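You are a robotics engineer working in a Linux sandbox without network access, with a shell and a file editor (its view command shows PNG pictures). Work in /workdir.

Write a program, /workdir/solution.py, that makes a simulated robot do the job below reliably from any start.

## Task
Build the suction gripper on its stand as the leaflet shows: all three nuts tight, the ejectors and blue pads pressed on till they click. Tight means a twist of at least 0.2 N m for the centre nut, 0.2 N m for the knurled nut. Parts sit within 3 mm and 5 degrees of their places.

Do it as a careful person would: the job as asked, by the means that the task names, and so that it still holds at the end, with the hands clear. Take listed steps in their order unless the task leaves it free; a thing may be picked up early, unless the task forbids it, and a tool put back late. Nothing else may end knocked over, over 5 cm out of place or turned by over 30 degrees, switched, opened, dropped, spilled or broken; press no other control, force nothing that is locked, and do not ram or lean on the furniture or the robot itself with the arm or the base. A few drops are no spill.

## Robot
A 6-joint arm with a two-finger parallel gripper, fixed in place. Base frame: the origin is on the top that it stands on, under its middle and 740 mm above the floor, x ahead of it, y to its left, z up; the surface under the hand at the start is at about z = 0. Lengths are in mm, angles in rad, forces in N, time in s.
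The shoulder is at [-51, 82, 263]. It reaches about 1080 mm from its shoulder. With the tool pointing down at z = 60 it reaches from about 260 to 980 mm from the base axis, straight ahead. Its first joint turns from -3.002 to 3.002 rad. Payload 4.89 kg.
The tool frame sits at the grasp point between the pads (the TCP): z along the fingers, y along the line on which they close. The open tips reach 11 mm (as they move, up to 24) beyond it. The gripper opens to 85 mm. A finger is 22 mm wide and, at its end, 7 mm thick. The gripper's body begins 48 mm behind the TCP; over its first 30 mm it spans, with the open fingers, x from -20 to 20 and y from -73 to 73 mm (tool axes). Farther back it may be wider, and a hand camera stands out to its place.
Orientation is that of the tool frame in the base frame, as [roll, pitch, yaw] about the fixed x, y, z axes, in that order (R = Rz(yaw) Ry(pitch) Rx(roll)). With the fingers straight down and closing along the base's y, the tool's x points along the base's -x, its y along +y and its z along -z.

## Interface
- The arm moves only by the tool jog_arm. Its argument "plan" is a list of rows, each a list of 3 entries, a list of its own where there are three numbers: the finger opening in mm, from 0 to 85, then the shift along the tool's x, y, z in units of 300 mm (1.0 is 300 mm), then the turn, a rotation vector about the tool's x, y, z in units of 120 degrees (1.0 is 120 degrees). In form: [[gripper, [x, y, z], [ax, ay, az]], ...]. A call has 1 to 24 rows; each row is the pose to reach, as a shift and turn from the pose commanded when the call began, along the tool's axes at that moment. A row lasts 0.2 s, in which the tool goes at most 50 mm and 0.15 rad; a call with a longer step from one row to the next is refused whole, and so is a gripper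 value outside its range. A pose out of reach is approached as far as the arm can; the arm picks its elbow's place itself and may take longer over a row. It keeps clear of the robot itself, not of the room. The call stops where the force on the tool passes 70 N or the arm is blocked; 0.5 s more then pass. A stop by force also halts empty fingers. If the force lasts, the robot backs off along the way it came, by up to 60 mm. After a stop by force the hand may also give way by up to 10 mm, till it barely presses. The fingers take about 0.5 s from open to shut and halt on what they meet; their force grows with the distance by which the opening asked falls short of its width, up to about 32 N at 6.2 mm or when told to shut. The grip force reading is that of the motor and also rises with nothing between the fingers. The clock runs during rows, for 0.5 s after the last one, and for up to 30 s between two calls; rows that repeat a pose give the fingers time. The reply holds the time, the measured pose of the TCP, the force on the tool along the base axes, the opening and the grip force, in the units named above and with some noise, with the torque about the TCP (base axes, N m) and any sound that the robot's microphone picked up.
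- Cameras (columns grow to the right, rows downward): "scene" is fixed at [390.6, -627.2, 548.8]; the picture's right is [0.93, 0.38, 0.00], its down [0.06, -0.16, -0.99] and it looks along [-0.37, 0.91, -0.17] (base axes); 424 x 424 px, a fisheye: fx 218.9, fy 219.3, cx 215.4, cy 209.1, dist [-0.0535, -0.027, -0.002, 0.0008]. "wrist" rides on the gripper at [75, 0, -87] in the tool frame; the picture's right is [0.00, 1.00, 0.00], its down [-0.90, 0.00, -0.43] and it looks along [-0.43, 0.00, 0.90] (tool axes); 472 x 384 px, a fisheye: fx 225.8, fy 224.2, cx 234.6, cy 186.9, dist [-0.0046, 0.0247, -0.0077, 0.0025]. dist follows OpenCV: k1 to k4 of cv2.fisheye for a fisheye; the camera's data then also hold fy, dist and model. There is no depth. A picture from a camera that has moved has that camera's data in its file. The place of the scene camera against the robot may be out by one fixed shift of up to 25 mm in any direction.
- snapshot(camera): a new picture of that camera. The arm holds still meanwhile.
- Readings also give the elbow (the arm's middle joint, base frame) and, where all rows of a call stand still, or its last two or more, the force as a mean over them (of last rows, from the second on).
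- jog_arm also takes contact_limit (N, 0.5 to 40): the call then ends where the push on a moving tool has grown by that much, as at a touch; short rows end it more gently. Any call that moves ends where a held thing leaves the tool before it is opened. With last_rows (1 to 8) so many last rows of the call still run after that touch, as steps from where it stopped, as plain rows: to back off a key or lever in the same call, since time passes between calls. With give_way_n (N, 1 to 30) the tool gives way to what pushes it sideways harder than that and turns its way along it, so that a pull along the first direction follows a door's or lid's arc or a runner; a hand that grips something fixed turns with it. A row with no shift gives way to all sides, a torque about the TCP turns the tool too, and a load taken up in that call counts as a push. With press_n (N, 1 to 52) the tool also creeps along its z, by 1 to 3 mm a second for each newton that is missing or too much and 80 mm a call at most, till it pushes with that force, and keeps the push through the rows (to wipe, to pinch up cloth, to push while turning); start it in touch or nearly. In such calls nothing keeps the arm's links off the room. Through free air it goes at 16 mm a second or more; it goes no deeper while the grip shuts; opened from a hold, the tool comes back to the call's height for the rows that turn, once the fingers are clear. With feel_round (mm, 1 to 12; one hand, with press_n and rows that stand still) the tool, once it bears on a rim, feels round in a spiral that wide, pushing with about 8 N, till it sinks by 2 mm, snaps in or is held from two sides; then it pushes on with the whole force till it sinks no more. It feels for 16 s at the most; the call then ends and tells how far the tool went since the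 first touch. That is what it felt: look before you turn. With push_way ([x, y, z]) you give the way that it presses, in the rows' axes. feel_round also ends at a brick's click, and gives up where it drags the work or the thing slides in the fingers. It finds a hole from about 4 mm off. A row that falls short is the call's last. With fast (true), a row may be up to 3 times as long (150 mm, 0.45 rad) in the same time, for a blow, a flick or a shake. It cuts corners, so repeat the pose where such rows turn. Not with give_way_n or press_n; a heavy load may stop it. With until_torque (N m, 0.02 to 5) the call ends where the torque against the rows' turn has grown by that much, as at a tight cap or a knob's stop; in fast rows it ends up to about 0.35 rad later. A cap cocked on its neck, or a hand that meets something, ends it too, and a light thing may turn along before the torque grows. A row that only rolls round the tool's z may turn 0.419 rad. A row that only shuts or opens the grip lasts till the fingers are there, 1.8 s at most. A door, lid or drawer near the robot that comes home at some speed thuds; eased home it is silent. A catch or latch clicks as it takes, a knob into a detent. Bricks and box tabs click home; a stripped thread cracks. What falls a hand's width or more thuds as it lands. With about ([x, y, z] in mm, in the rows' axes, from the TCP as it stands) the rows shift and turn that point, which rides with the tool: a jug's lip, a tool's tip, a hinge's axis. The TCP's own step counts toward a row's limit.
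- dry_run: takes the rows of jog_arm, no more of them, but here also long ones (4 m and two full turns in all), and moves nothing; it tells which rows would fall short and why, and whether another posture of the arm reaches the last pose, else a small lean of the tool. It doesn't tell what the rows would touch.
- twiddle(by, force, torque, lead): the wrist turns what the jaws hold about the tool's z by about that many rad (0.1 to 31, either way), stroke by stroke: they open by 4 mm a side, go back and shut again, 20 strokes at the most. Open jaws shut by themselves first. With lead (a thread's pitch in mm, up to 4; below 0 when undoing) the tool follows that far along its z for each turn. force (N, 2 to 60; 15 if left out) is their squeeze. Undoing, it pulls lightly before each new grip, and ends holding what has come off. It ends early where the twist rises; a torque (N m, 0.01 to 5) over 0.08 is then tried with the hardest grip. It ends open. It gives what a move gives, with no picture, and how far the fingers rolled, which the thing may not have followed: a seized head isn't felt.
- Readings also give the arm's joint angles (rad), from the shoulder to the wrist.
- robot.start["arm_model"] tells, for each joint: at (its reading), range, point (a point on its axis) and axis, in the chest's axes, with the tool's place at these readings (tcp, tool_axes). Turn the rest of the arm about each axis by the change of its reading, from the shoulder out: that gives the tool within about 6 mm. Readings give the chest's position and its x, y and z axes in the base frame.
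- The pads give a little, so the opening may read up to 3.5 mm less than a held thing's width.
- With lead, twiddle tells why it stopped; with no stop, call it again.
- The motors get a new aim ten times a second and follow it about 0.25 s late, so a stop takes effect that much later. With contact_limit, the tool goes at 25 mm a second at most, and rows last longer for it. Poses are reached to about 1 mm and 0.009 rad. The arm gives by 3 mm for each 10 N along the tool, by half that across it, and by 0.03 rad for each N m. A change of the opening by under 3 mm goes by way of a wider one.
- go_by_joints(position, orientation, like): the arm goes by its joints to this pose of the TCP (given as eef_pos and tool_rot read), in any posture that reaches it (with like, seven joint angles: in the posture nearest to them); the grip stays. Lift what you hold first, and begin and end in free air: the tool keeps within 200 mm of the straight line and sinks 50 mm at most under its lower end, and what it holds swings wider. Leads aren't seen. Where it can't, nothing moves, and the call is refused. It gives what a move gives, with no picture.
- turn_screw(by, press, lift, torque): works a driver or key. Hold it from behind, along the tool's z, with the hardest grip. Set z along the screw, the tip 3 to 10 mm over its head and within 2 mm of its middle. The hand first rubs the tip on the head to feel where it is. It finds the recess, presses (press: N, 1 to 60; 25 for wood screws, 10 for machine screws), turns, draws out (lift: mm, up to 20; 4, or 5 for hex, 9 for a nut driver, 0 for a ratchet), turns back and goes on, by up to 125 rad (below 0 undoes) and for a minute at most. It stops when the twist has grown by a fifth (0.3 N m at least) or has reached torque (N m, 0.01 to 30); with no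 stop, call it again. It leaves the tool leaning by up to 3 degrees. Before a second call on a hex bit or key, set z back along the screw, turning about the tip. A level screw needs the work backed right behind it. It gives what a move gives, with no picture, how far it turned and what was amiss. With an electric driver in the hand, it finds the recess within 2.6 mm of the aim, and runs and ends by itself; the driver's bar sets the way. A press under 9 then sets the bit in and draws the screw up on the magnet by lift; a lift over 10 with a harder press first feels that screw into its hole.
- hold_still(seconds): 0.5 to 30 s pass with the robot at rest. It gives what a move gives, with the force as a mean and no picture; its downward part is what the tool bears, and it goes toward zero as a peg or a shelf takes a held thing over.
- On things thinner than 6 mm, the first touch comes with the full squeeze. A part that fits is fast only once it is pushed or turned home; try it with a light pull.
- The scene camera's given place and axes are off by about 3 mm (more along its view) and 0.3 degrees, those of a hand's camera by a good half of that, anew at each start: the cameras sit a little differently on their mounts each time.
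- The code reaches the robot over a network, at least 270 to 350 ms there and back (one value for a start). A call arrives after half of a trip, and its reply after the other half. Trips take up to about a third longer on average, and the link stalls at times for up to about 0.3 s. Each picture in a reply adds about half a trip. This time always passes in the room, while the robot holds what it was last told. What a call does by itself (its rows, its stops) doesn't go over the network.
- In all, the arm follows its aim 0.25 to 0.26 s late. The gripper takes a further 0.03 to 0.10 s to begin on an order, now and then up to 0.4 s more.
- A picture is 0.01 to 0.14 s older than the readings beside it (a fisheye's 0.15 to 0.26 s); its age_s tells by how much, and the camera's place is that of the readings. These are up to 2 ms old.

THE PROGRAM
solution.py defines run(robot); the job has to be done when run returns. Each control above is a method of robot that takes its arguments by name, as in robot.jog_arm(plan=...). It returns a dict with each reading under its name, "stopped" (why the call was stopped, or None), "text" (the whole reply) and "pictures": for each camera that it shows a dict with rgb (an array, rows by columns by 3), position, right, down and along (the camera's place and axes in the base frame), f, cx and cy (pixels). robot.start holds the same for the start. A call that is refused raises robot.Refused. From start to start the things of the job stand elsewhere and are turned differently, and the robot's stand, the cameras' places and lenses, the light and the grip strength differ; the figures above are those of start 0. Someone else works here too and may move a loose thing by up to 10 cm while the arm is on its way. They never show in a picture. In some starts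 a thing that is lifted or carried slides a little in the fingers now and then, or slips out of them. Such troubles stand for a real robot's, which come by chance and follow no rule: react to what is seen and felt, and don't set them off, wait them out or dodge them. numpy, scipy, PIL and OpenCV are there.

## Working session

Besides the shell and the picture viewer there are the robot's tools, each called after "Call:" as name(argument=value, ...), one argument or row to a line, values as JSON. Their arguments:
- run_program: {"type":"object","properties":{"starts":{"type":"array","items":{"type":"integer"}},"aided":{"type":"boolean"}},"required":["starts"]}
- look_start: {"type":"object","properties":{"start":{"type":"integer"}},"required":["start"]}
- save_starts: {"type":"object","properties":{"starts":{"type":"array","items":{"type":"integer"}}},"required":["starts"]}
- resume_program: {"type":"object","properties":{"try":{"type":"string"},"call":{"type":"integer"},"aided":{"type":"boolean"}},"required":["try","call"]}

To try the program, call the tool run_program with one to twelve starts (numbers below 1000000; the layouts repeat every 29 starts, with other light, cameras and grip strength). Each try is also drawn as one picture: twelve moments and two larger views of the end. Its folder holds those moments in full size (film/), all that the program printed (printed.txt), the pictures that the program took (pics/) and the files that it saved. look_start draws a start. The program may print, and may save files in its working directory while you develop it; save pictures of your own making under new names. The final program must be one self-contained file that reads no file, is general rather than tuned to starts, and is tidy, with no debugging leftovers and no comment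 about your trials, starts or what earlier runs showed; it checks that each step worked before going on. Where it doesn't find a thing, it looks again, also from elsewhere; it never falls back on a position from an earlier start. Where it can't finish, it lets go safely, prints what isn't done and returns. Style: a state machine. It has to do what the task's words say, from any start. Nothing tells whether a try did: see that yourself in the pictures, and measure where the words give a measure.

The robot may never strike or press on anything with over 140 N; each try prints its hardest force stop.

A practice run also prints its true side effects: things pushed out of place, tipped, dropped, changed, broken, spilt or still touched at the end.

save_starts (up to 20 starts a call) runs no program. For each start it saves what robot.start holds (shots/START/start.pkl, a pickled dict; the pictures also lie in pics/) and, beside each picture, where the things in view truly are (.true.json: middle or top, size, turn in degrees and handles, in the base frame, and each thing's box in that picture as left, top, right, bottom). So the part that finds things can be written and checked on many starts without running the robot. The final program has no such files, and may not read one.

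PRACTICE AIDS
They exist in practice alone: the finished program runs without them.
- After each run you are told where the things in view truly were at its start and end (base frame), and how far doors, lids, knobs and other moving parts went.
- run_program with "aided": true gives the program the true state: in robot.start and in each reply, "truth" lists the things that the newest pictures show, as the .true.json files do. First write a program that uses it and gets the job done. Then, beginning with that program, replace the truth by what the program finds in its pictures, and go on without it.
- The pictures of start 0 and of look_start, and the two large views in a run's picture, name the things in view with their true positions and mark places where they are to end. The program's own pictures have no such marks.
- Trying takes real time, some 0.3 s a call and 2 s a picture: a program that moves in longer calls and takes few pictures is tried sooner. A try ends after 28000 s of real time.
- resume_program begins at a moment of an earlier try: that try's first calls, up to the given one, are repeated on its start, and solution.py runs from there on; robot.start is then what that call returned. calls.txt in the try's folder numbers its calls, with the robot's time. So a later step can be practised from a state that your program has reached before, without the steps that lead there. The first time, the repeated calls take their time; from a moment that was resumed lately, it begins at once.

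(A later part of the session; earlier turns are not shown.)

View /workdir/tmp/a.png

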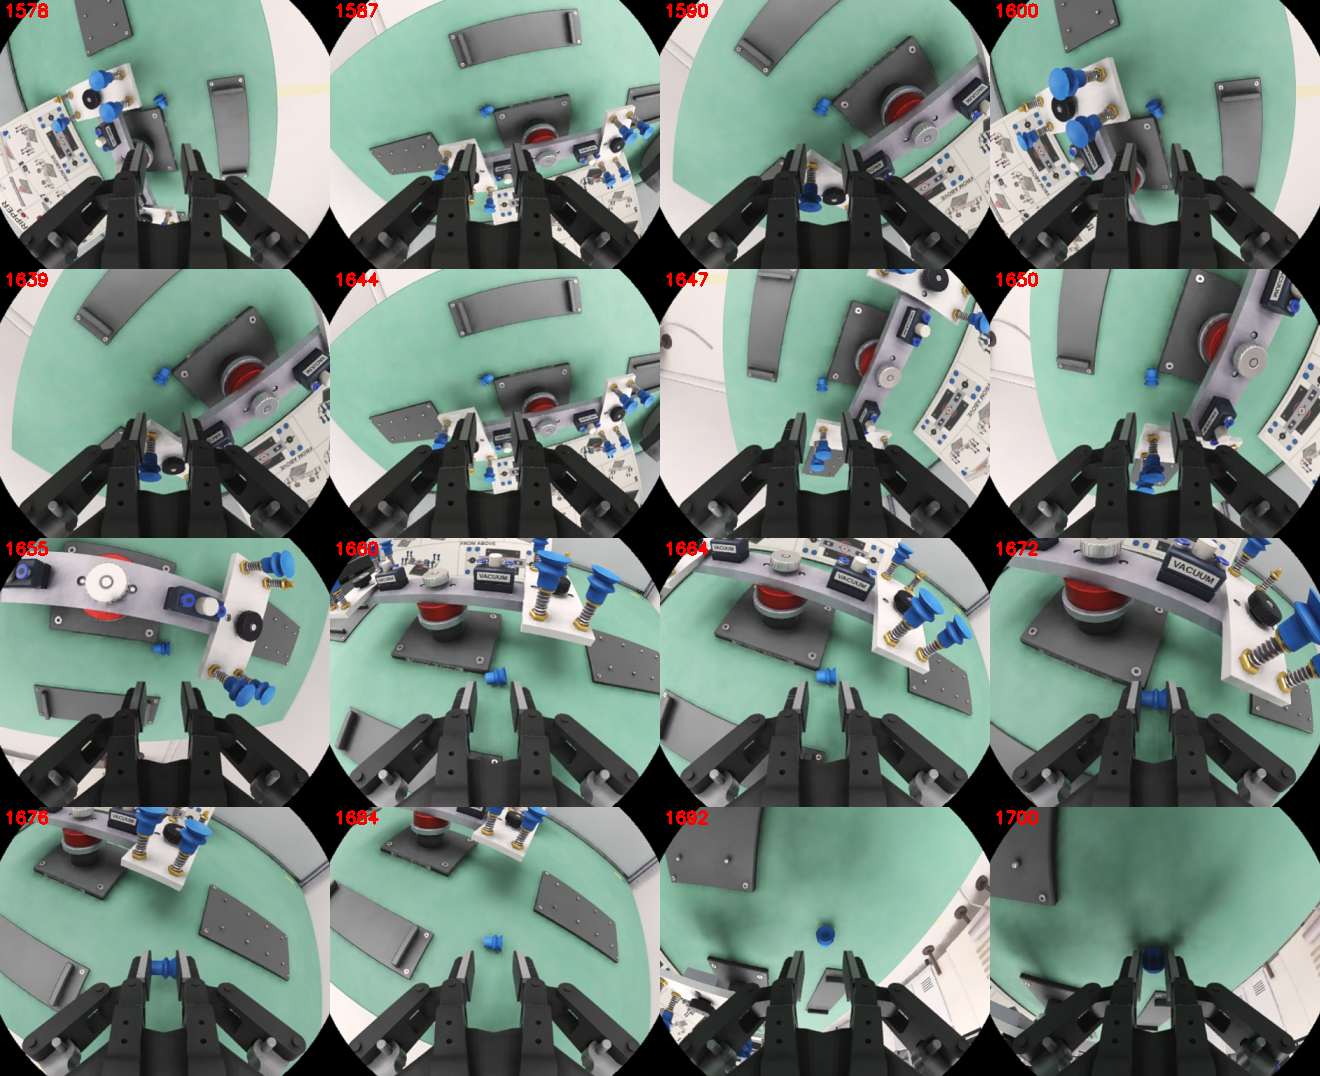

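```bash
cd /workdir; ls; wc -l dev/*.py; cat mk.sh
```

```text
__pycache__
dev
dev_026
dev_029
dev_030
dev_031
mk.sh
pics
runs
shots
solution.py
start0
tmp
    39 dev/base0.py
    52 dev/dbg.py
    14 dev/e1.py
    14 dev/e10.py
    22 dev/e11.py
    22 dev/e12.py
    14 dev/e2.py
    24 dev/e3.py
    45 dev/e4.py
    48 dev/e5.py
    61 dev/e6.py
    67 dev/e7.py
    68 dev/e8.py
    21 dev/e9.py
    92 dev/fault.py
   282 dev/p1_geo.py
   301 dev/p2_vision.py
   199 dev/p3_world.py
   118 dev/p4_hand.py
   204 dev/p5_parts.py
   261 dev/p6_find.py
   224 dev/p7_grasp.py
   691 dev/p8_job.py
  2883 total
#!/bin/bash
cd /workdir; cat dev/p[1-8]_*.py "$@" > solution.py; python3 -m py_compile solution.py; date
```

```bash
cd /workdir; cat dev/p8_job.py
```

```text
# ------------------------------------------------------------------- the job

PITCH, TORQUE = 1.25, 0.38
SETBACKS, MOVES, SWEEPS = 20, 30, 5
TIPS = (0, 0.15, -0.15, 0.4, -0.4, 0.7, -0.7)       # by how much a part may have tipped in the fingers


class Setback(Exception):
    """Something didn't work as planned and has to be tried anew."""


class Job:
    """A state machine: each state is a method that returns the next one."""

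    def __init__(self, robot):
        self.hand, self.arm = Hand(robot), Kinematics(robot.start)
        self.seats, self.seat = [], None
        self.part = self.grasp = self.held = None
        self.hints, self.missed, self.shunned, self.bad_spots = [], [], [], []
        self.aside, self.setbacks, self.first_width = False, 0, 0.0

    def run(self):
        state = self.find_bench
        while state is not None:
            try:
                state = state()
            except (Setback, self.hand.robot.Refused) as setback:
                self.say(f"{state.__name__}: {setback}")
                state = self.after_setback(state)

    def say(self, text):
        print(f"{self.hand.reply['time_s']:7.1f} s  {text}")

    def after_setback(self, state):
        counter = self.seat or self
        counter.setbacks += 1
        if state == self.finish:
            return None
        if counter.setbacks > SETBACKS + 4 * (self.held is not None):
            return self.finish
        return state if self.seat is None else self.recover

    # ---- moving and looking

    def riding(self):
        """Points that move with the tool."""
        if self.held is None:
            return np.vstack([gripper_points(w)[::3] for w in {round(self.hand.width), round(self.hand.opening)}])
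        return np.vstack([gripper_points(round(self.grasp.width))[::3], at(self.held, self.part.shape.skin[::2])])

    def way_to(self, T):
        return self.planner.way(self.hand.aim, T, self.riding(), self.bench.obstacles())

    def travel(self, T, way=None):
        way = way or self.way_to(T)
        if way is None:
            self.rise(50)
            way = self.way_to(T)
        if way is None:
            raise Setback("there is no free way")
        stop = self.hand.follow(way)
        self.check_hold()
        if stop:
            raise Setback(stop)

    def take_posture(self, flipped):
        """Flips the wrist or turns it back, with the tool held out level."""
        hand, arm = self.hand, self.arm
        if arm.flipped == flipped:
            return
        for pan in self.planner.home[0] + np.array([0, -0.3, 0.3, -0.6, 0.6, -0.9, 0.9]):
            before, after = (arm.tool((pan, 300, 190, PI / 2, s * (0.45 if flipped else -0.45), 0.5)) for s in (1, -1))
            points, things = self.riding(), self.bench.obstacles()
            with arm.posture(flipped):
                roomy = self.planner.free(after, points, things, 39)
            way = roomy and self.planner.free(before, points, things, 39) and self.way_to(before)
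            if way:
                self.travel(before, way)
                hand.swing(after, np.multiply(hand.reply["joint angles"], (1, 1, 1, 1, 1, -1, 1)))
                arm.flipped = hand.reply["joint angles"][5] < 0
                break
        if arm.flipped != flipped:
            raise Setback("there is no room to flip the wrist")

    def rise(self, distance):
        """Backs out, upward or along the tool, whichever has more room."""
        start, points, things = self.hand.aim, self.riding(), self.bench.obstacles()
        inward = -unit((start[:3, 3] - self.arm.hub) * (1, 1, 0))
        best = (-np.inf, start)
        for bonus, way in ((1, -start[:3, 2]), (0, UP), (-2, unit(UP + inward)), (-2, unit(UP - inward))):
            rooms = [self.planner.rooms(shift(*f * distance * way) @ start, points, things) for f in (0.2, 0.5, 1)]
            if all(room is not None for room in rooms):
                score = bonus + sum(min(room.min(), 4) for room in rooms)
                best = max(best, (score, shift(*distance * way) @ start), key=lambda pair: pair[0])
        self.hand.line(best[1], 12)

    def look_at(self, target, distance, azimuth, slant=0.3):
        """A view of the target from about that side and slant, or None if there is none to be had."""
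        sight = self.hand.mount[:3, 3] + distance * np.array([-np.sin(0.3), 0, np.cos(0.3)])
        wanted, options = heading(azimuth) * np.sin(slant) + UP * np.cos(slant), []
        for i, lean, side in itertools.product(range(-6, 6), (0, 0.2, -0.2, 0.4, -0.4, 0.6, -0.6), (0, 0.3, -0.3)):
            T = spin(z=azimuth + i * PI / 6) @ FLIP @ spin(y=lean) @ spin(x=side)
            T = pose(target - T[:3, :3] @ sight, T[:3, :3])
            miss = np.linalg.norm(unit((T @ self.hand.mount)[:3, 3] - target) - wanted)
            options.append((3 * miss + 0.5 * abs(lean) + 0.7 * abs(side) + 0.03 * abs(i), len(options), T))
        points, things = self.riding(), self.bench.obstacles()
        for _, _, T in sorted(options):
            way = self.planner.free(T, points, things, TRAVEL_ROOM) and self.way_to(T)
            if way:
                self.travel(T, way)
                return self.hand.look()
        return None

    def look_round(self, target, distance, azimuths, slant=0.3):
        views = [self.look_at(target, distance, azimuth, slant) for azimuth in azimuths]
        return [view for view in views if view is not None]

    def clear_views(self, place, distance, without=()):
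        """Two views of the place from different sides, with as little in the way as can be."""
        solids = blockers(self.bench.things(without) + self.bench.furniture)
        points, options, views = place + np.array([heading(i * PI / 3) for i in range(6)]) * 18, [], []
        for azimuth, slant in itertools.product(np.arange(12) * PI / 6, (0.45, 0.75, 1.0)):
            eye = place + distance * (heading(azimuth) * np.sin(slant) + UP * np.cos(slant))
            hidden = np.any([solid.hides(at(inverse(T), points), at(inverse(T), eye)) for solid, T in solids], axis=0)
            detour = np.linalg.norm(eye - self.hand.T[:3, 3])
            options.append((3 * hidden.mean() + slant + detour / 2000, azimuth, slant))
        for _ in range(4):
            if len(views) < 2 and options:
                _, azimuth, slant = min(options)
                views += self.look_round(place, distance, [azimuth], slant)
                options = [option for option in options if abs(wrap(option[1] - azimuth)) > 1.0]
        return views

    def sweep(self, turn_number):
        """Views of the whole working part of the mat; each sweep looks from other places."""
        mat, step = self.bench.mat, (0, 70, -70)[turn_number % 3]
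        places = [(x + step, -40 + step / 2, -PI / 2) for x in (-420, -200, 20, 240, 440)] \
            + [(x + step, -240, PI / 2) for x in (440, 240, 20, -200, -420)]
        return [view for x, y, side in places for view in
                self.look_round(at(mat, (x, y, 0)), 330, [yaw_of(mat) + side + step / 70], 0.3 + abs(step) / 300)]

    # ---- holding

    def check_hold(self):
        hand, stop = self.hand, self.hand.reply.get("stopped") or ""
        if self.held is not None and (hand.width < self.grasp.width - 7 or "left the tool" in stop):
            T, self.held = hand.T @ self.held, None
            hand.grip(self.grasp.opening)
            if self.part.kind is self.seat.kind and np.linalg.norm(gap(self.seat.goal, T)[:2]) < 12:
                self.mark_seated()
            else:
                self.hints.insert(0, T[:3, 3] * (1, 1, 0))
            raise Setback(f"the {self.part.kind.name} slipped out of the fingers")

    def mark_seated(self):
        self.seat.part, self.part.T = self.part, self.seat.goal
        self.bench.built.append(self.part)

    def measure_hold(self, lifted=True):
        """Measures the part in the fingers.  One picture can't tell a small part's depth from its
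        side shift: till it is lifted the depth is known, and from then on it is taken to slide down."""
        self.check_hold()
        view, kind = self.hand.look(), self.part.kind
        T = view.tool @ self.held
        pivot = pose(middle_of(kind, T), view.tool[:3, :3])
        others = blockers(t for t in self.bench.things() if apart(t.T, T) < 200)

        def best_fit(play, guesses):
            starts = (pivot @ shift(z=z) @ spin(y=tip) @ inverse(pivot) @ T for z, tip in guesses)
            fits = (fit(kind.shape, start, [view], others, play, (6, 4, 2, 1.5), pivot) for start in starts)
            return max(fits, key=lambda pair: pair[1])

        play = (FIXED, 0.5, 5, FIXED, FIXED, 0.03) if lifted else (3, 0.5, FIXED, FIXED, FIXED, 0.03)
        found, score = best_fit(play, [(0, 0)])
        if score < 0.55 and view.colours(pivot[:3, 3]).max() < 70:
            view.gain = 2.5
            found, score = best_fit(play, [(0, 0)])
        if kind.leans or lifted and score < 0.6:
            guesses = [(0, 0)] if score > 0.75 else itertools.product((0, 4, 8), TIPS)
            play = (5, 0.5, 5, 0.1, 0.1, 0.05) if kind.leans else (0.1, 0.5, 5, FIXED, 0.1, 0.05)
            other, better = best_fit(play, guesses)
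            slid = np.linalg.norm(gap(T, other) / (5, 5, 4, 0.12, 0.12, 0.12)) > 1
            if better > score - 0.02 if kind.leans else slid and better > score + 0.2:
                found, score = other, better
        if score > 0.35:
            self.held = inverse(view.tool) @ found
        return view, score

    def holds_square(self):
        """Whether the part sits in the fingers well enough to be put on."""
        slant = np.arccos(np.clip(-self.held[2, 2], -1, 1))
        depth = tip_reach(self.grasp.width) - middle_of(self.part.kind, self.held)[2]
        return self.grasp.square and slant < 0.12 and depth > self.part.kind.depths[-1] - 1.5 \
            and abs(self.hand.width - self.first_width) < 2.5

    def let_go(self, extra=9.0):
        self.held = None
        self.hand.grip(self.grasp.width + extra)

    def ghosts(self, kind):
        """The parts that will be built before the last one of this kind is taken."""
        last = max(i for i, seat in enumerate(self.seats) if seat.kind is kind)
        return [Thing(seat.kind.shape, seat.T, seat.kind) for seat in self.seats[:last] if seat.part is None]

    # ---- states: getting to know the bench

    def find_bench(self):
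        hand = self.hand
        self.planner = Planner(self.arm, hand.aim)
        views, here = [hand.first_view], self.arm.coordinates(hand.aim)
        rolls = wrap(here[5] + np.array([2.1, -2.1]) + 0.5 * self.setbacks)
        for roll in sorted(rolls, key=lambda r: abs(r - here[5])):
            hand.follow(self.planner.leg(self.arm.coordinates(hand.aim), np.r_[here[:5], np.clip(roll, -2.9, 2.9)]))
            views.append(hand.look())
        mat, score = find_mat(views)
        if score < 800:
            raise Setback("the mat isn't in sight")
        self.bench = Bench(mat)
        self.planner = Planner(self.arm, pose(at(mat, (0, -150, 250)), FLIP[:3, :3]))
        self.grasper = Grasper(self.planner, self.bench, hand)
        self.home = level(at(mat, (0, -170, 330)), yaw_of(mat) - PI / 2) @ FLIP
        self.travel(shift(z=max(0, hand.aim[2, 3] - 330)) @ self.home)
        self.leaflet = Thing(LEAFLET_ZONE, find_leaflet(mat, [hand.look()])[0])
        self.bench.furniture.append(self.leaflet)
        return self.survey

    def survey(self):
        bench, views = self.bench, self.sweep(self.setbacks)
        self.leaflet.T = find_leaflet(bench.mat, best_views(self.leaflet.T[:3, 3], views, 5) or views)[0]
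        self.leaflet.shape = LEAFLET
        chart, tries = Chart(bench.mat, views, blockers(bench.furniture)), [(bench.mat, 0.0)]
        for seed in itertools.islice(chart.patches(STANDS.paint, STANDS.height, STANDS.half, 0), 6):
            tries += [bench.identify(STANDS, seed, [view]) for view in best_views(seed[:3, 3], views, 2)]
        T, score = max(tries, key=lambda pair: pair[1])
        if score < 0.4:
            raise Setback("the stand isn't in sight")
        target, yaw = at(T, 40 * UP), yaw_of(T)
        close = self.look_round(target, 215, yaw + PI / 2 * np.arange(4)) \
            + self.look_round(target, 225, yaw + np.array([-2.3, -0.8]), 0.75)
        self.hand.mount, T, share = calibrate(STAND, T, close + best_views(target, views, 4), self.hand.mount)
        if share < 0.65:
            raise Setback("the camera's views of the stand don't agree")
        for view in views:
            view.remount(self.hand.mount)
        bench.fixtures.append(Thing(STAND, T, STANDS))
        self.seats = leaflet_order(bench.fixtures[0])
        bench.detect(views + close)
        bench.unknown = []
        self.say(f"found {len(bench.loose)} of {len(self.seats)} parts")
        return self.choose

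    def search(self):
        """Looks for missing parts, first where they are likely to be."""
        self.take_posture(False)
        if self.hints:
            views = self.clear_views(self.hints.pop(0) + 10 * UP, 270)
        else:
            self.seat.sweeps += 1
            count = sum(seat.sweeps for seat in self.seats)
            if self.seat.sweeps > SWEEPS:
                self.say(f"the {self.seat.kind.name} is nowhere to be seen")
                return self.finish
            if count % 2 == 0:
                self.bench.phantoms = []
            stand = self.bench.fixtures[0].T
            views = self.sweep(count)
            for i in range(4):
                views += self.look_round(stand[:3, 3], 300, [yaw_of(stand) + 0.8 * count + i * PI / 2], 0.9)
        if views:
            self.bench.detect(views)
        return self.choose

    def inspect(self):
        """Takes a closer look at a part that was only doubtfully seen."""
        self.take_posture(False)
        part = self.bench.doubts.pop(0)
        self.bench.loose.append(part)
        try:
            views = self.clear_views(middle_of(part.kind, part.T), 200 + part.kind.half[0], [part])
        finally:
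            self.bench.loose.remove(part)
        self.bench.confirm(part, views, 0.05 * self.seat.sweeps)
        return self.choose

    def check_seat(self):
        """Looks whether a part that went astray has come to rest on the seat's pins."""
        seat, kind = self.seat, self.seat.kind
        seat.checked, T = seat.setbacks, self.seen_at_seat()
        if T is not None and not any(same_spot(t, kind, T, 17) for t in self.bench.loose):
            self.part, self.hand.snapped = Thing(kind.shape, T, kind), False
            self.mark_seated()
        return self.choose

    # ---- states: fetching a part

    def choose(self):
        """Picks the next seat, and the part to be moved for it."""
        bench = self.bench
        self.seat = next((seat for seat in self.seats if not seat.done), None)
        if self.seat is None:
            return self.finish
        if self.seat.part is not None:
< truncated lines 305-374 >
...               self.part, self.grasp, self.aside = part, grasp, aside
                    return True
            self.shunned.append(part.T @ grasp.tool)
        return False

    def free_spot(self, part, grasp, held):
        flipped = self.seat.flipped and part.kind is self.seat.kind
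        ghosts = self.ghosts(part.kind) + [part] * bool(may_cover(part))
        return self.grasper.free_spot(part, grasp, held, ghosts, self.bad_spots, flipped)

    def forget(self, part):
        self.bench.loose.remove(part)
        self.hints.insert(0, part.T[:3, 3] * (1, 1, 0))

    def fail_grasp(self, T, why):
        """Backs out, and has the part looked for anew: it may have moved, or never have been there."""
        self.shunned.append(T)
        self.hand.line(T @ shift(z=-self.grasp.back), 12)
        self.forget(self.part)
        if sum(apart(S, T) < 25 for S in self.shunned) % 4 == 0:
            self.bench.phantoms.append(self.part)
        raise Setback(why)

    def pick(self):
        hand, part, name = self.hand, self.part, self.part.kind.name
        for _ in range(3):
            self.take_posture(self.grasp.flipped)
            before, hand.opening = part.T, self.grasp.opening
            self.travel(part.T @ self.grasp.tool @ shift(z=-self.grasp.back))
            if not self.bench.refresh(part, hand.look()) and not any(apart(T, before) < 4 for T in self.missed):
                self.missed.append(before)
                self.forget(part)
                raise Setback(f"the {name} isn't where it was")
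            if part.kind.symmetry > 2 and max(tilt_of(before), tilt_of(part.T)) < 0.3:
                part.T = part.T @ spin(z=-gap(before, part.T)[5])
            step, others = gap(before, part.T), self.bench.obstacles([part])
            if np.linalg.norm(step[:3]) < 6 and np.linalg.norm(step[3:]) < 0.15 \
                    and self.grasper.reachable(part, self.grasp, 0.0, others):
                break
            if not self.plan(part, self.aside):
                raise Setback(f"the {name} can't be grasped as it lies")
        else:
            raise Setback(f"the {name} can't be measured steadily")
        grasp = self.grasp
        T, part.views = part.T @ grasp.tool, []
        hand.settle(T @ shift(z=-min(grasp.back, 40)), 1.2)
        if hand.feel(T, 6):
            if apart(hand.T, T) > 2.5:
                self.fail_grasp(T, f"the fingers met something beside the {name}")
            hand.line(hand.aim @ shift(z=-0.8))
        error = gap(T, hand.T)
        hand.grip(grasp.width - 11)
        if not -4.5 < hand.width - grasp.width < 2.5:
            hand.grip(max(grasp.opening, hand.width + 5))
            self.fail_grasp(T, f"the fingers didn't close on the {name}")
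        self.bench.loose.remove(part)
        self.first_width, hand.opening, hand.snapped = hand.width, 0.0, False
        self.held = shift(-error[0], 0, -error[2]) @ inverse(grasp.tool)
        if part.kind.leans:
            self.hints.append(part.T[:3, 3] * (1, 1, 0))
        self.measure_hold(lifted=False)
        start = hand.aim
        for step in grasp.way_out:
            if hand.feel(start @ step, 22, 5.0):
                self.check_hold()
                raise Setback(f"the {name} is caught")
        return self.put_on if self.holds_square() else self.put_aside

    def put_aside(self):
        """Sets the part down where the hand can take it squarely when its turn comes."""
        hand, part = self.hand, self.part
        self.grasp.square = False
        spot = self.free_spot(part, self.grasp, self.held)
        if spot is None:
            as_it_hangs = dataclasses.replace(self.grasp, rests=[pose(R=(FLIP @ self.held)[:3, :3])])
            spot = self.free_spot(part, as_it_hangs, self.held)
        if spot is None:
            return self.put_back
        self.travel(shift(z=40) @ spot @ inverse(self.held))
        before, (view, _) = self.held, self.measure_hold()
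        if np.linalg.norm(gap(before, self.held)[3:]) > 0.1:
            raise Setback(f"the {part.kind.name} has turned in the fingers")
        ground = at(spot, part.shape.skin) * (1, 1, 0)
        ground = ground[view.sees(ground, [(part.shape.solid, view.tool @ self.held)] + blockers(self.bench.things()))]
        if len(ground) > 10 and is_green(view.colours(ground)).mean() < 0.75:
            self.bad_spots.append(spot)
            raise Setback("the spot isn't bare")
        T = spot @ inverse(self.held)
        touched = hand.feel(shift(z=-5) @ T, 3 + 2 * part.kind.leans)
        self.check_hold()
        if touched and hand.T[2, 3] - T[2, 3] > 7:
            self.bad_spots.append(spot)
            hand.line(shift(z=45) @ T, 12)
            raise Setback("something lies on the spot")
        part.T, part.views = shift(*(hand.T - T)[:2, 3]) @ part.kind.settled(spot), []
        self.let_go(12)
        self.bench.loose.append(part)
        hand.line(hand.aim @ shift(z=-55), 15)
        if not self.bench.refresh(part, hand.look()):
            self.forget(part)
        self.say(f"put the {part.kind.name} aside")
        return self.choose

    def put_back(self):
        """Takes the part back the way it came, as far as it will go."""
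        hand, grasp = self.hand, self.grasp
        way = [self.part.T @ grasp.tool @ step for step in (*grasp.way_out[::-1], np.eye(4))]
        self.travel(way[0])
        for T in way[1:]:
            if hand.feel(T, 5):
                break
        self.let_go(grasp.opening - grasp.width)
        self.hints.insert(0, self.part.T[:3, 3] * (1, 1, 0))
        self.shunned.append(way[-1])
        hand.line(hand.aim @ shift(z=-grasp.back), 12)
        return self.choose

    # ---- states: putting a part on

    def put_on(self):
        hand, kind = self.hand, self.seat.kind
        goal = self.grasper.seating(self.seat, self.grasp.width, self.held)
        if goal is None:
            return self.put_aside
        self.travel(shift(z=kind.entry + 24) @ goal @ inverse(self.held))
        self.measure_hold()
        if not self.holds_square():
            return self.put_aside
        hand.settle(shift(z=kind.entry + 4) @ goal @ inverse(self.held), 0.5)
        if not self.lower(goal):
            hand.press(1, 2)
            hand.feel(shift(z=kind.entry + 24 - gap(goal, hand.T @ self.held)[2]) @ hand.aim, 25, 5.0)
            self.check_hold()
            self.grasp.square = self.seat.setbacks % 3 != 2
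            raise Setback(f"the {kind.name} didn't go on")
        if kind.joint == "snaps":
            self.snap(goal)
        hand.press(2, 2)
        self.mark_seated()
        self.let_go()
        hand.line(shift(z=55) @ hand.aim, 15)
        return self.fasten

    def lower(self, goal):
        """Works the held part down over its pins; tells whether it went on."""
        hand, kind = self.hand, self.seat.kind
        enough = {"rests": 1.8, "screws": kind.entry - 3.0, "snaps": kind.entry - 2.0}[kind.joint]
        force = 10 if kind.joint == "rests" else 6
        height, stalls = np.inf, 0
        while stalls < 4:
            if stalls % 2:
                hand.press(force, 2, feel_round=3)
            else:
                hand.press(force, 8 if kind.joint == "rests" else 5)
            self.check_hold()
            before, off = height, gap(goal, hand.T @ self.held)
            height = off[2]
            if np.linalg.norm(off[:2]) > 4.5 or height < -5:
                return False
            if height < enough:
                return True
            if height > before - 1.0:
                self.measure_hold()
                stalls += 1
                if gap(goal, hand.T @ self.held)[2] < enough:
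                    return True
        return False

    def snap(self, goal):
        """Presses the held part till it clicks, or till the fingers slide on it."""
        hand = self.hand
        for force, rows, options in ((18, 6, {}), (10, 2, {"feel_round": 3}), (22, 5, {}), (28, 4, {}), (34, 4, {})):
            if not hand.snapped and gap(goal, hand.T @ self.held)[2] > -3.5:
                hand.press(force, rows, **options)
        self.check_hold()

    def fasten(self):
        """Checks the part in its seat, and tightens it or presses it home till it is fast."""
        seat, kind = self.seat, self.seat.kind
        height = self.height_in_seat()
        if kind.joint == "screws":
            self.tighten(height)
            self.measure_built()
        elif not (height < 2.0 if kind.joint == "rests" else self.hand.snapped and height < 3.0 or self.push_home()):
            self.unseat(seat.goal @ shift(z=max(self.height_in_seat(), 2.0)))
            raise Setback(f"the {kind.name} doesn't go home")
        seat.done, self.shunned, self.missed = True, [], []
        self.say(f"the {kind.name} is on")
        return self.choose

    def unseat(self, T):
        """Takes the seat's part for a loose one at T again, or for a missing one."""
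        seat, part = self.seat, self.seat.part
        self.bench.built.remove(part)
        if T is None:
            self.hints.insert(0, seat.goal[:3, 3] * (1, 1, 0))
            seat.checked = seat.setbacks + 1
        else:
            self.bench.loose.append(Thing(part.shape, T, part.kind))
        seat.part = None

    def height_in_seat(self):
        """How high the part stands over its seat; it has to be squarely on its pins."""
        T = self.seen_at_seat()
        if T is None or not self.seat.lined_up(T):
            self.unseat(T)
            raise Setback(f"the {self.seat.kind.name} isn't in its seat")
        return gap(self.seat.goal, T)[2]

    def seen_at_seat(self):
        """The pose of a part on the seat's pins, be it askew, or None."""
        seat, kind = self.seat, self.seat.kind
        others, views = self.bench.around(seat.goal, kind, [seat.part]), []

        def best_fit(guesses, views, play, reaches):
            fits = (fit(kind.shape, seat.goal @ guess, views, others, play, reaches, seat.goal) for guess in guesses)
            return max(fits, key=lambda pair: pair[1])

        for attempt in range(3):
            view = self.hand.look() if attempt == 0 else \
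                self.look_at(at(seat.goal, 15 * UP), 200, yaw_of(seat.goal) + (attempt - 1.5) * PI, 0.6)
            if view is not None:
                views.append(view)
                play = (0.6, 0.6, 6, 0.06, 0.06, 0.02) if attempt else (0.4, 0.4, 6, 0.003, 0.003, 0.02)
                T, score = best_fit((shift(z=z) for z in range(0, int(kind.entry) + 1, 4)), [view], play, (4, 2, 1.5))
                if score > 0.5 and seat.lined_up(T):
                    return T
        askew = (shift(z=z) @ pose(R=turn(tilt * heading(i * PI / 4))) for z in (kind.entry / 2, kind.entry)
                 for tilt in ((0.05, 0.2) if kind.leans else (0.25, 0.55)) for i in range(8))
        T, score = best_fit(askew, views, (10, 10, 10, 0.3, 0.3, 0.3), (9, 6, 3, 1.5))
        return T if score > 0.5 and len(views) > 1 else None

    def over_seat(self, width, tips):
        """The tool's pose with the tips at that height over the seat, with the least turn from the present one."""
        seat = self.seat
        self.take_posture(seat.flipped)
        poses = [seat.goal @ spin(z=i * PI / 6) @ shift(z=tips + tip_reach(width)) @ FLIP for i in range(12)]
        points, things = gripper_points(round(width) + 10, 2.0), self.bench.obstacles([seat.part])
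        poses = [T for T in poses if self.planner.free(shift(z=3) @ T, points, things, 1.0)]
        if not poses:
            raise Setback(f"there is no room over the {seat.kind.name}")
        return min(poses, key=lambda T: np.linalg.norm(gap(self.hand.aim, T)[3:]))

    def tighten(self, height):
        hand, kind = self.hand, self.seat.kind
        width = kind.faces[0][1]
        for _ in range(6):
            T = self.over_seat(width, max(height, 0) + 3.5)
            hand.opening = width + 10
            self.travel(shift(z=40) @ T)
            hand.settle(shift(z=20) @ T, 0.6)
            if hand.feel(T, 6):
                hand.line(shift(z=55) @ T, 15)
                raise Setback(f"the fingers met something beside the {kind.name}")
            reply = hand.twiddle(31, lead=PITCH, torque=TORQUE)
            hand.opening = max(hand.width, width + 10)
            hand.line(shift(z=55) @ hand.aim, 15)
            height = self.height_in_seat()
            if "torque asked for" in (reply["stopped"] or "") and reply["width"] > width and height < 1.5:
                return
        raise Setback(f"the {kind.name} doesn't come tight")

    def push_home(self):
        """Presses on the part with the shut fingers; tells whether it clicked or was felt to be home."""
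        hand, kind = self.hand, self.seat.kind
        top = kind.shape.solid.high[2]
        T = self.over_seat(0, top + kind.entry + 2)
        hand.opening = 0.0
        self.travel(shift(z=25) @ T)
        hand.settle(T, 0.8)
        for force in (10, 20, 28, 36):
            if not hand.snapped:
                hand.press(force, 6)
        height = gap(self.seat.goal, hand.T)[2] - tip_reach(0) - top
        hand.press(2, 2)
        hand.line(shift(z=45) @ hand.aim, 15)
        hand.grip(60)
        return hand.snapped or abs(height) < 1.5

    def measure_built(self):
        """Measures the part that the last nut has fixed: its holes leave it a little play."""
        seat = min((s for s in self.seats if s.kind.leans and s.done),
                   key=lambda s: np.linalg.norm(middle_of(s.kind, s.T) - self.seat.goal[:3, 3]))
        part, (half_x, half_y), views = seat.part, seat.kind.half, []
        along, reach = (0, 0.6 * half_x) if half_x > half_y else (PI / 2, 0.5 * half_y)
        for side in (along - PI, along):
            views += self.look_round(at(part.T, reach * heading(side) + 15 * UP), 175, [yaw_of(part.T) + side])
        others = self.bench.around(part.T, part.kind, [part])
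        T, score = fit(part.shape, part.T, views, others, (1, 1, 0.3, 0.003, 0.003, 0.02))
        if score > 0.5:
            part.T = T

    # ---- states: trouble and the end

    def recover(self):
        """Gets the hand clear, and goes on with the part in it if there is one."""
        points, things = self.riding(), self.bench.obstacles()
        if not self.planner.free(self.hand.aim, points, things, TRAVEL_ROOM) or not self.hand.sure:
            self.rise(35)
        self.check_hold()
        if self.held is None:
            return self.choose
        self.measure_hold()
        return self.put_on if self.holds_square() else self.put_aside

    def finish(self):
        left = [seat.kind.name for seat in self.seats if not seat.done]
        print("the gripper is built" if self.seats and not left else "not done: " + (", ".join(left) or "everything"))
        if self.held is not None:
            self.put_back()
        if self.seats:
            self.take_posture(False)
            self.travel(self.home)
        return None


def run(robot):
    Job(robot).run()
```

```bash
cd /workdir; sed -n 298,378p dev/p8_job.py; cat dev/p7_grasp.py
```

```text
    def choose(self):
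        """Picks the next seat, and the part to be moved for it."""
        bench = self.bench
        self.seat = next((seat for seat in self.seats if not seat.done), None)
        if self.seat is None:
            return self.finish
        if self.seat.part is not None:
            return self.fasten
        complete = not any(bench.missing(seat.kind) for seat in self.seats)
        if complete and not any(bench.missing(kind) for kind in TRAYS):
            self.hints = []
        parts = sorted((t for t in bench.loose if t.kind is self.seat.kind), key=lambda t: apart(t.T, self.seat.T))
        if bench.open_doubts():
            return self.inspect
        if self.hints:
            return self.search
        if bench.missing(self.seat.kind) and self.seat.checked < self.seat.setbacks:
            return self.check_seat
        if self.seat.kind.joint == "rests" and not (complete or self.seat.sweeps):
            return self.search
        self.seat.moves += 1
        self.seat.flipped = self.grasper.needs_flip(self.seat)
        if self.seat.moves > MOVES:
            return self.finish
        if not parts:
            covers = filter(may_cover, bench.loose)
            return self.pick if self.seat.sweeps and any(self.plan(t, True) for t in covers) else self.search
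        early = (t for t in bench.loose if self.seat.kind.joint == "rests" and self.would_be_covered(t))
        if any(self.plan(t, True) for t in early) or any(self.plan(t, False) for t in parts) \
                or any(self.plan(other, True) for t in parts for other in self.in_the_way_of(t)):
            return self.pick
        self.forget(parts[0])
        raise Setback(f"the {self.seat.kind.name} can't be grasped")

    def would_be_covered(self, part):
        """Whether what is built before its turn would be in the way of the hand."""
        ghosts = self.ghosts(part.kind)
        if not any(ghost.room(at(shift(z=75 - part.T[2, 3]) @ part.T, part.shape.skin), 45) < 0
                   for ghost in ghosts if ghost.kind.leans):
            return False
        with self.arm.posture(False):
            return self.grasper.best(part, self.bench.obstacles(self.bench.loose) + ghosts, limit=2.2) is None

    def in_the_way_of(self, part):
        """The loose parts that keep the hand from this one."""
        grasp = self.best_grasp(part, self.bench.obstacles(self.bench.loose), None)
        if grasp is None:
            return []
        with self.arm.posture(grasp.flipped):
            points = np.vstack([gripper_points(grasp.opening), at(inverse(grasp.tool), part.shape.skin)])
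            others = [t for t in self.bench.loose if t is not part]
            rooms = np.min([self.planner.rooms(part.T @ grasp.tool @ step, points, others)
                            for step in (np.eye(4), shift(z=-grasp.back), *grasp.way_out)], axis=0)
        return [others[i] for i in np.argsort(rooms) if rooms[i] < TRAVEL_ROOM + 1]

    def best_grasp(self, part, things, seat):
        """The best grasp with either posture of the wrist; only one in the seat's posture goes straight on."""
        wanted, best, limit = seat is not None and seat.flipped, None, np.inf
        near = np.linalg.norm((part.T[:3, 3] - self.arm.hub)[:2]) < (600 if wanted else 420)
        for flipped, suited in ((wanted, seat), (not wanted, None)):
            if near or not flipped:
                with self.arm.posture(flipped):
                    best = self.grasper.best(part, things, suited, self.shunned, limit) or best
            if best is not None:
                limit = best.cost - FLIP_COST - REGRASP_COST * (seat is not None)
        return best

    def plan(self, part, aside):
        """Settles on a grasp of the part; unless it goes straight on, there has to be a spot for it."""
        for _ in range(4):
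            grasp = self.best_grasp(part, self.bench.obstacles([part]), None if aside else self.seat)
            if grasp is None:
                break
            grasp.square &= not aside and grasp.flipped == self.seat.flipped
            with self.arm.posture(grasp.flipped):
                if grasp.square or self.free_spot(part, grasp, inverse(grasp.tool)) is not None:
                    self.part, self.grasp, self.aside = part, grasp, aside
                    return True
            self.shunned.append(part.T @ grasp.tool)
        return False



# -------------------------------------------------------------------- grasps

FITS = ((0.0, 6.0, 3.0), (0.5, 4.0, 1.5), (1.6, 2.5, 0.3))     # cost, gap beside the part, growth of the fingers
TRAVEL_ROOM = 11.0
REGRASP_COST, TOPPLED_COST, FLIP_COST = 3.0, 7.0, 0.7


@dataclasses.dataclass
class Grasp:
    """tool is the tool's pose in the part's frame.  A square grasp is along the part's axis.
    After any other the part is set down, turned in one of the rests."""
    tool: np.ndarray
    width: float
    opening: float
    square: bool
    cost: float
    flipped: bool
    rests: list
    back: float = 0.0
    way_out: tuple = ()


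def grasp_options(kind, T):
    """All grasps of a part that lies at T, as (cost, numbers), cheapest first."""
    options, (deep, *_, shallow) = [], kind.depths
    leeway = 22 if kind.leans else 5 * (kind.joint != "screws")
    for hold, (frame, width) in enumerate(kind.holds(T)):
        up = (T @ frame)[2, :3]
        if abs(up[1]) > (0.8 if kind.leans else 0.35):
            continue
        plumb, sideways = np.arctan2(-up[0], -up[2]), hold < len(kind.faces)
        rolls = (0, 0.2, -0.2, 0.4, -0.4) if kind.leans and sideways and tilt_of(T) < TOPPLED else (0,)
        leans = [0.0] + [wrap(plumb + 0.17 * i) for i in range(-8, 9) if abs(wrap(plumb + 0.17 * i)) > 0.08]
        for lean, roll, depth, offset in itertools.product(leans, rolls, kind.depths, kind.offsets):
            square, slant = sideways and lean == roll == 0 and abs(offset) <= leeway, abs(wrap(lean - plumb))
            cost = (REGRASP_COST * (not square) + slant + 0.6 * abs(lean) * (sideways or kind.leans) + 5 * abs(roll)
                    + 1.8 * (deep - depth) / (deep - shallow) + 2.5 * (depth == shallow)
                    + 2 * abs(offset) / max(max(kind.offsets), 1) + 0.3 * (width > kind.faces[0][1]))
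            if slant < 1.4:
                options.append((cost, hold, lean, roll, depth, offset, square))
    return sorted(options)


def headroom(tool, width):
    """How high the lowest point of the hand is over the mat."""
    wrist = (at(tool, WRIST_SPHERES[:, :3])[:, 2] - WRIST_SPHERES[:, 3]).min() - 7
    return min(wrist, at(tool, gripper_points(round(width)))[:, 2].min())


def ways_to_rest(kind, T, frame, sideways):
    """Groups of turns in which a part taken from T may be set down, each with its cost, best first.
    A flat part is let go at a slant from which it falls flat, a small one is righted a quarter
    turn at a time, and what can't be righted is moved as it lies."""
    as_it_lies, toppled = [pose(R=T[:3, :3])], tilt_of(T) > TOPPLED
    if kind.leans:
        axis = 1.05 * frame[:3, 1] if sideways else 0.7 * frame[:3, 0]
        yield 0.0, [np.eye(4)]
        yield 1.0, [pose(R=turn(s * axis)) for s in SIDES] if toppled else as_it_lies
    elif sideways:
        pitches = (0.0,) if tilt_of(T) < UPSIDE_DOWN else (PI / 2, -PI / 2)
        yield 0.0, [spin(y=pitch) @ pose(R=(FLIP @ inverse(frame))[:3, :3]) for pitch in pitches]
    if toppled:
        yield TOPPLED_COST, as_it_lies


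def resting_poses(kind, rests, width, held):
    """Of these turns, those in which the held part can be set down, as poses over the origin."""
    poses = []
    for T in rests:
        T = shift(z=-lowest(kind, T)) @ T
        tool = T @ inverse(held)
        if headroom(tool, width) > -1.7:
            poses.append(T)
    return poses


class Grasper:
    """Chooses how to take a part, where to put it aside and how to hold it over its seat."""

    def __init__(self, planner, bench, hand):
        self.planner, self.bench, self.hand = planner, bench, hand

    def best(self, part, things, seat=None, shunned=(), limit=np.inf):
        """The cheapest grasp that clears the things; a square one has to suit the seat as well."""
        kind, arm, holds = part.kind, self.planner.arm, part.kind.holds(part.T)
        in_reach, best = {}, None
        for cost, hold, lean, roll, depth, offset, square in grasp_options(kind, part.T):
            if cost >= limit:
                break
            if not in_reach.get((hold, lean, roll), True):
                continue
            frame, width = holds[hold]
            depth += width / 2 * abs(np.sin(roll))
            width = width * np.cos(roll) + 2 * kind.waist * abs(np.sin(roll))
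            tool = frame @ shift(offset * kind.leans) @ spin(y=lean) @ spin(x=roll) \
                @ shift(offset * (not kind.leans), 0, depth - tip_reach(width))
            T, held = part.T @ tool, inverse(tool)
            if headroom(T, width) < 1.0:
                continue
            for extra, turns in ways_to_rest(kind, part.T, frame, hold < len(kind.faces)):
                if rests := resting_poses(kind, turns, width, held):
                    square, cost = square and not extra, cost + extra
                    break
            else:
                rests = []
            if cost >= limit or not (square or rests):
                continue
            if (hold, lean, roll) not in in_reach:
                in_reach[hold, lean, roll] = all(self.planner.free(T @ shift(z=z), np.zeros((0, 3)), things, -14)
                                                 for z in (0, -45))
            q = arm.joints(T) if in_reach[hold, lean, roll] else None
            if q is None:
                continue
            failures = sum(apart(S, T) < 15 and np.linalg.norm(gap(S, T)[3:]) < 0.4 for S in shunned)
            cost += 0.06 * abs(q[5]) + 2.0 * failures
            for cramp, space, grow in FITS:
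                grasp = Grasp(tool, width, round(width + 2 * space), square, cost + cramp, arm.flipped, rests)
                if grasp.cost < limit and self.reachable(part, grasp, grow, things):
                    if square and seat is not None and self.seating(seat, width, held) is None:
                        grasp.square, grasp.cost = False, grasp.cost + REGRASP_COST
                    if (grasp.square or rests) and grasp.cost < limit:
                        best, limit = grasp, grasp.cost
                    break
        return best

    def reachable(self, part, grasp, grow, things):
        """Whether the fingers get to the part and out again with it; notes the ways in the grasp."""
        free, T = self.planner.free, part.T @ grasp.tool
        opened, closed = gripper_points(grasp.opening, grow), gripper_points(round(grasp.width), grow)
        near = [t for t in things + [part] if apart(t.T, T) < t.shape.solid.radius + 130]
        if any(t.room(at(T, opened), cap=1.0) < 1.0 for t in near) \
                or not free(T, opened, things + [part], 1.0) or not free(T, closed, things, 1.0):
            return False
        for grasp.back in range(12, 150, 12):
            hover = T @ shift(z=-grasp.back)
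            if not free(hover, opened, things + [part], 1.0):
                return False
            if grasp.back > 40 and free(hover, opened, things + [part], TRAVEL_ROOM):
                break
        eye = (hover @ self.hand.mount)[:3, 3]
        top = at(part.T, part.shape.skin[::7])
        if np.mean(np.any([t.shape.solid.hides(at(inverse(t.T), top), at(inverse(t.T), eye))
                           for t in things if t.kind and apart(t.T, part.T) < 300] or [[0]], axis=0)) > 0.5:
            return False
        load = at(inverse(grasp.tool), part.shape.skin)
        least = np.minimum([t.room(at(T, load)) for t in things], 0.5) - 0.8
        points = np.vstack([gripper_points(round(grasp.width)), load])
        for rise, way in ((0, UP), (0, -T[:3, 2]), (8, unit(-T[:3, 2] * (1, 1, 0.2)))):
            first = shift(z=rise) @ T
            for distance in (3, 7, *range(12, 170, 12)):
                last = shift(*distance * way) @ first
                if not free(last, points, things, least):
                    break
                if distance > 20 and free(last, points, things, TRAVEL_ROOM):
                    grasp.way_out = [inverse(T) @ P for P in (first, last)[rise == 0:]]
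                    return True
        return False

    def seating(self, seat, width, held):
        """The turn of the seat's goal at which the hand can put the held part there, or None."""
        things, options = self.bench.obstacles(self.bench.loose), []
        for i in range(seat.kind.symmetry):
            goal = seat.goal @ spin(z=2 * PI * i / seat.kind.symmetry)
            q = self.planner.arm.joints(goal @ inverse(held))
            if q is not None:
                options.append((abs(q[5]), i, goal))
        for grow, least in ((3.0, 0.5), (1.0, 0.0)):
            points = np.vstack([gripper_points(round(width) + extra, grow) for extra in (0, 8)])
            for _, _, goal in sorted(options):
                if all(self.planner.free(shift(z=rise) @ goal @ inverse(held), points, things, least)
                       for rise in (0, 20, 45, 75)):
                    return goal
        return None

    def needs_flip(self, seat):
        """Whether the seat is in reach only with the wrist flipped."""
        kind, reached = seat.kind, []
        frame, width = kind.holds(seat.goal)[0]
        tool = frame @ shift(z=kind.depths[0] - tip_reach(width))
        for flipped in (False, True):
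            with self.planner.arm.posture(flipped):
                reached.append(self.seating(seat, width, inverse(tool)) is not None)
        return reached == [False, True]

    def free_spot(self, part, grasp, held, ghosts, shunned, flipped):
        """A pose on the bare mat at which the held part can be left, and taken up again in that posture."""
        bench, kind, roll = self.bench, part.kind, self.hand.reply["joint angles"][6]
        things = bench.obstacles([part])
        xs, ys = (np.arange(45 - size / 2, size / 2 - 44, 20) for size in (MAT_LENGTH, MAT_DEPTH))
        spots = at(bench.mat, np.stack([*np.meshgrid(xs, ys), np.zeros((len(ys), len(xs)))], -1).reshape(-1, 3))
        radii = np.linalg.norm((spots - self.planner.arm.hub)[:, :2], axis=1)
        spots = spots[(radii > 340) & (radii < (560 if flipped or self.planner.arm.flipped else 800))]
        spots = spots[np.argsort(np.linalg.norm(spots - part.T[:3, 3], axis=1)
                                 + 0.5 * np.linalg.norm(spots - bench.fixtures[0].T[:3, 3], axis=1))]
        above = [spots + z * UP for z in (3, 75)]
        clear = np.min([t.shape.solid.distances(at(inverse(t.T), points)).min(0)
                        for t in things[1:] + ghosts for points in above], axis=0)
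        opened = gripper_points(round(grasp.width) + 12, 2.0)
        for room in (34, 22, 12):
            for spot in spots[clear > room + min(kind.half)]:
                if any(np.linalg.norm(spot - S[:3, 3]) < 50 for S in shunned):
                    continue
                options = []
                for rest, i in itertools.product(resting_poses(kind, grasp.rests, grasp.width, held), range(18)):
                    T = level(spot, yaw_of(bench.mat) + i * PI / 9) @ rest
                    q = self.planner.arm.joints(T @ inverse(held))
                    if q is not None:
                        options.append((abs(q[5] - roll) + 3 * abs(q[4] - PI / 2), len(options), T))
                for _, _, T in sorted(options):
                    lying_there, tool = Thing(kind.shape, kind.settled(T), kind), T @ inverse(held)
                    outline = np.vstack([at(P, kind.shape.skin) for P in (T, lying_there.T)])
                    edge = np.abs(at(inverse(bench.mat), outline)[:, :2]).max(0) - (MAT_LENGTH / 2, MAT_DEPTH / 2)
                    if edge.max() > -25 or any(t.room(outline) < room for t in things[1:] + ghosts):
                        continue
                    if not all(self.planner.free(P, opened, things[1:], 4.0) for P in
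                               (tool, shift(z=40) @ tool, tool @ shift(z=-30), tool @ shift(z=-60))):
                        continue
                    with self.planner.arm.posture(flipped):
                        if self.best(lying_there, things + ghosts, limit=1.5 if tilt_of(lying_there.T) < 0.1 else 9):
                            return T
                    break
        return None
```

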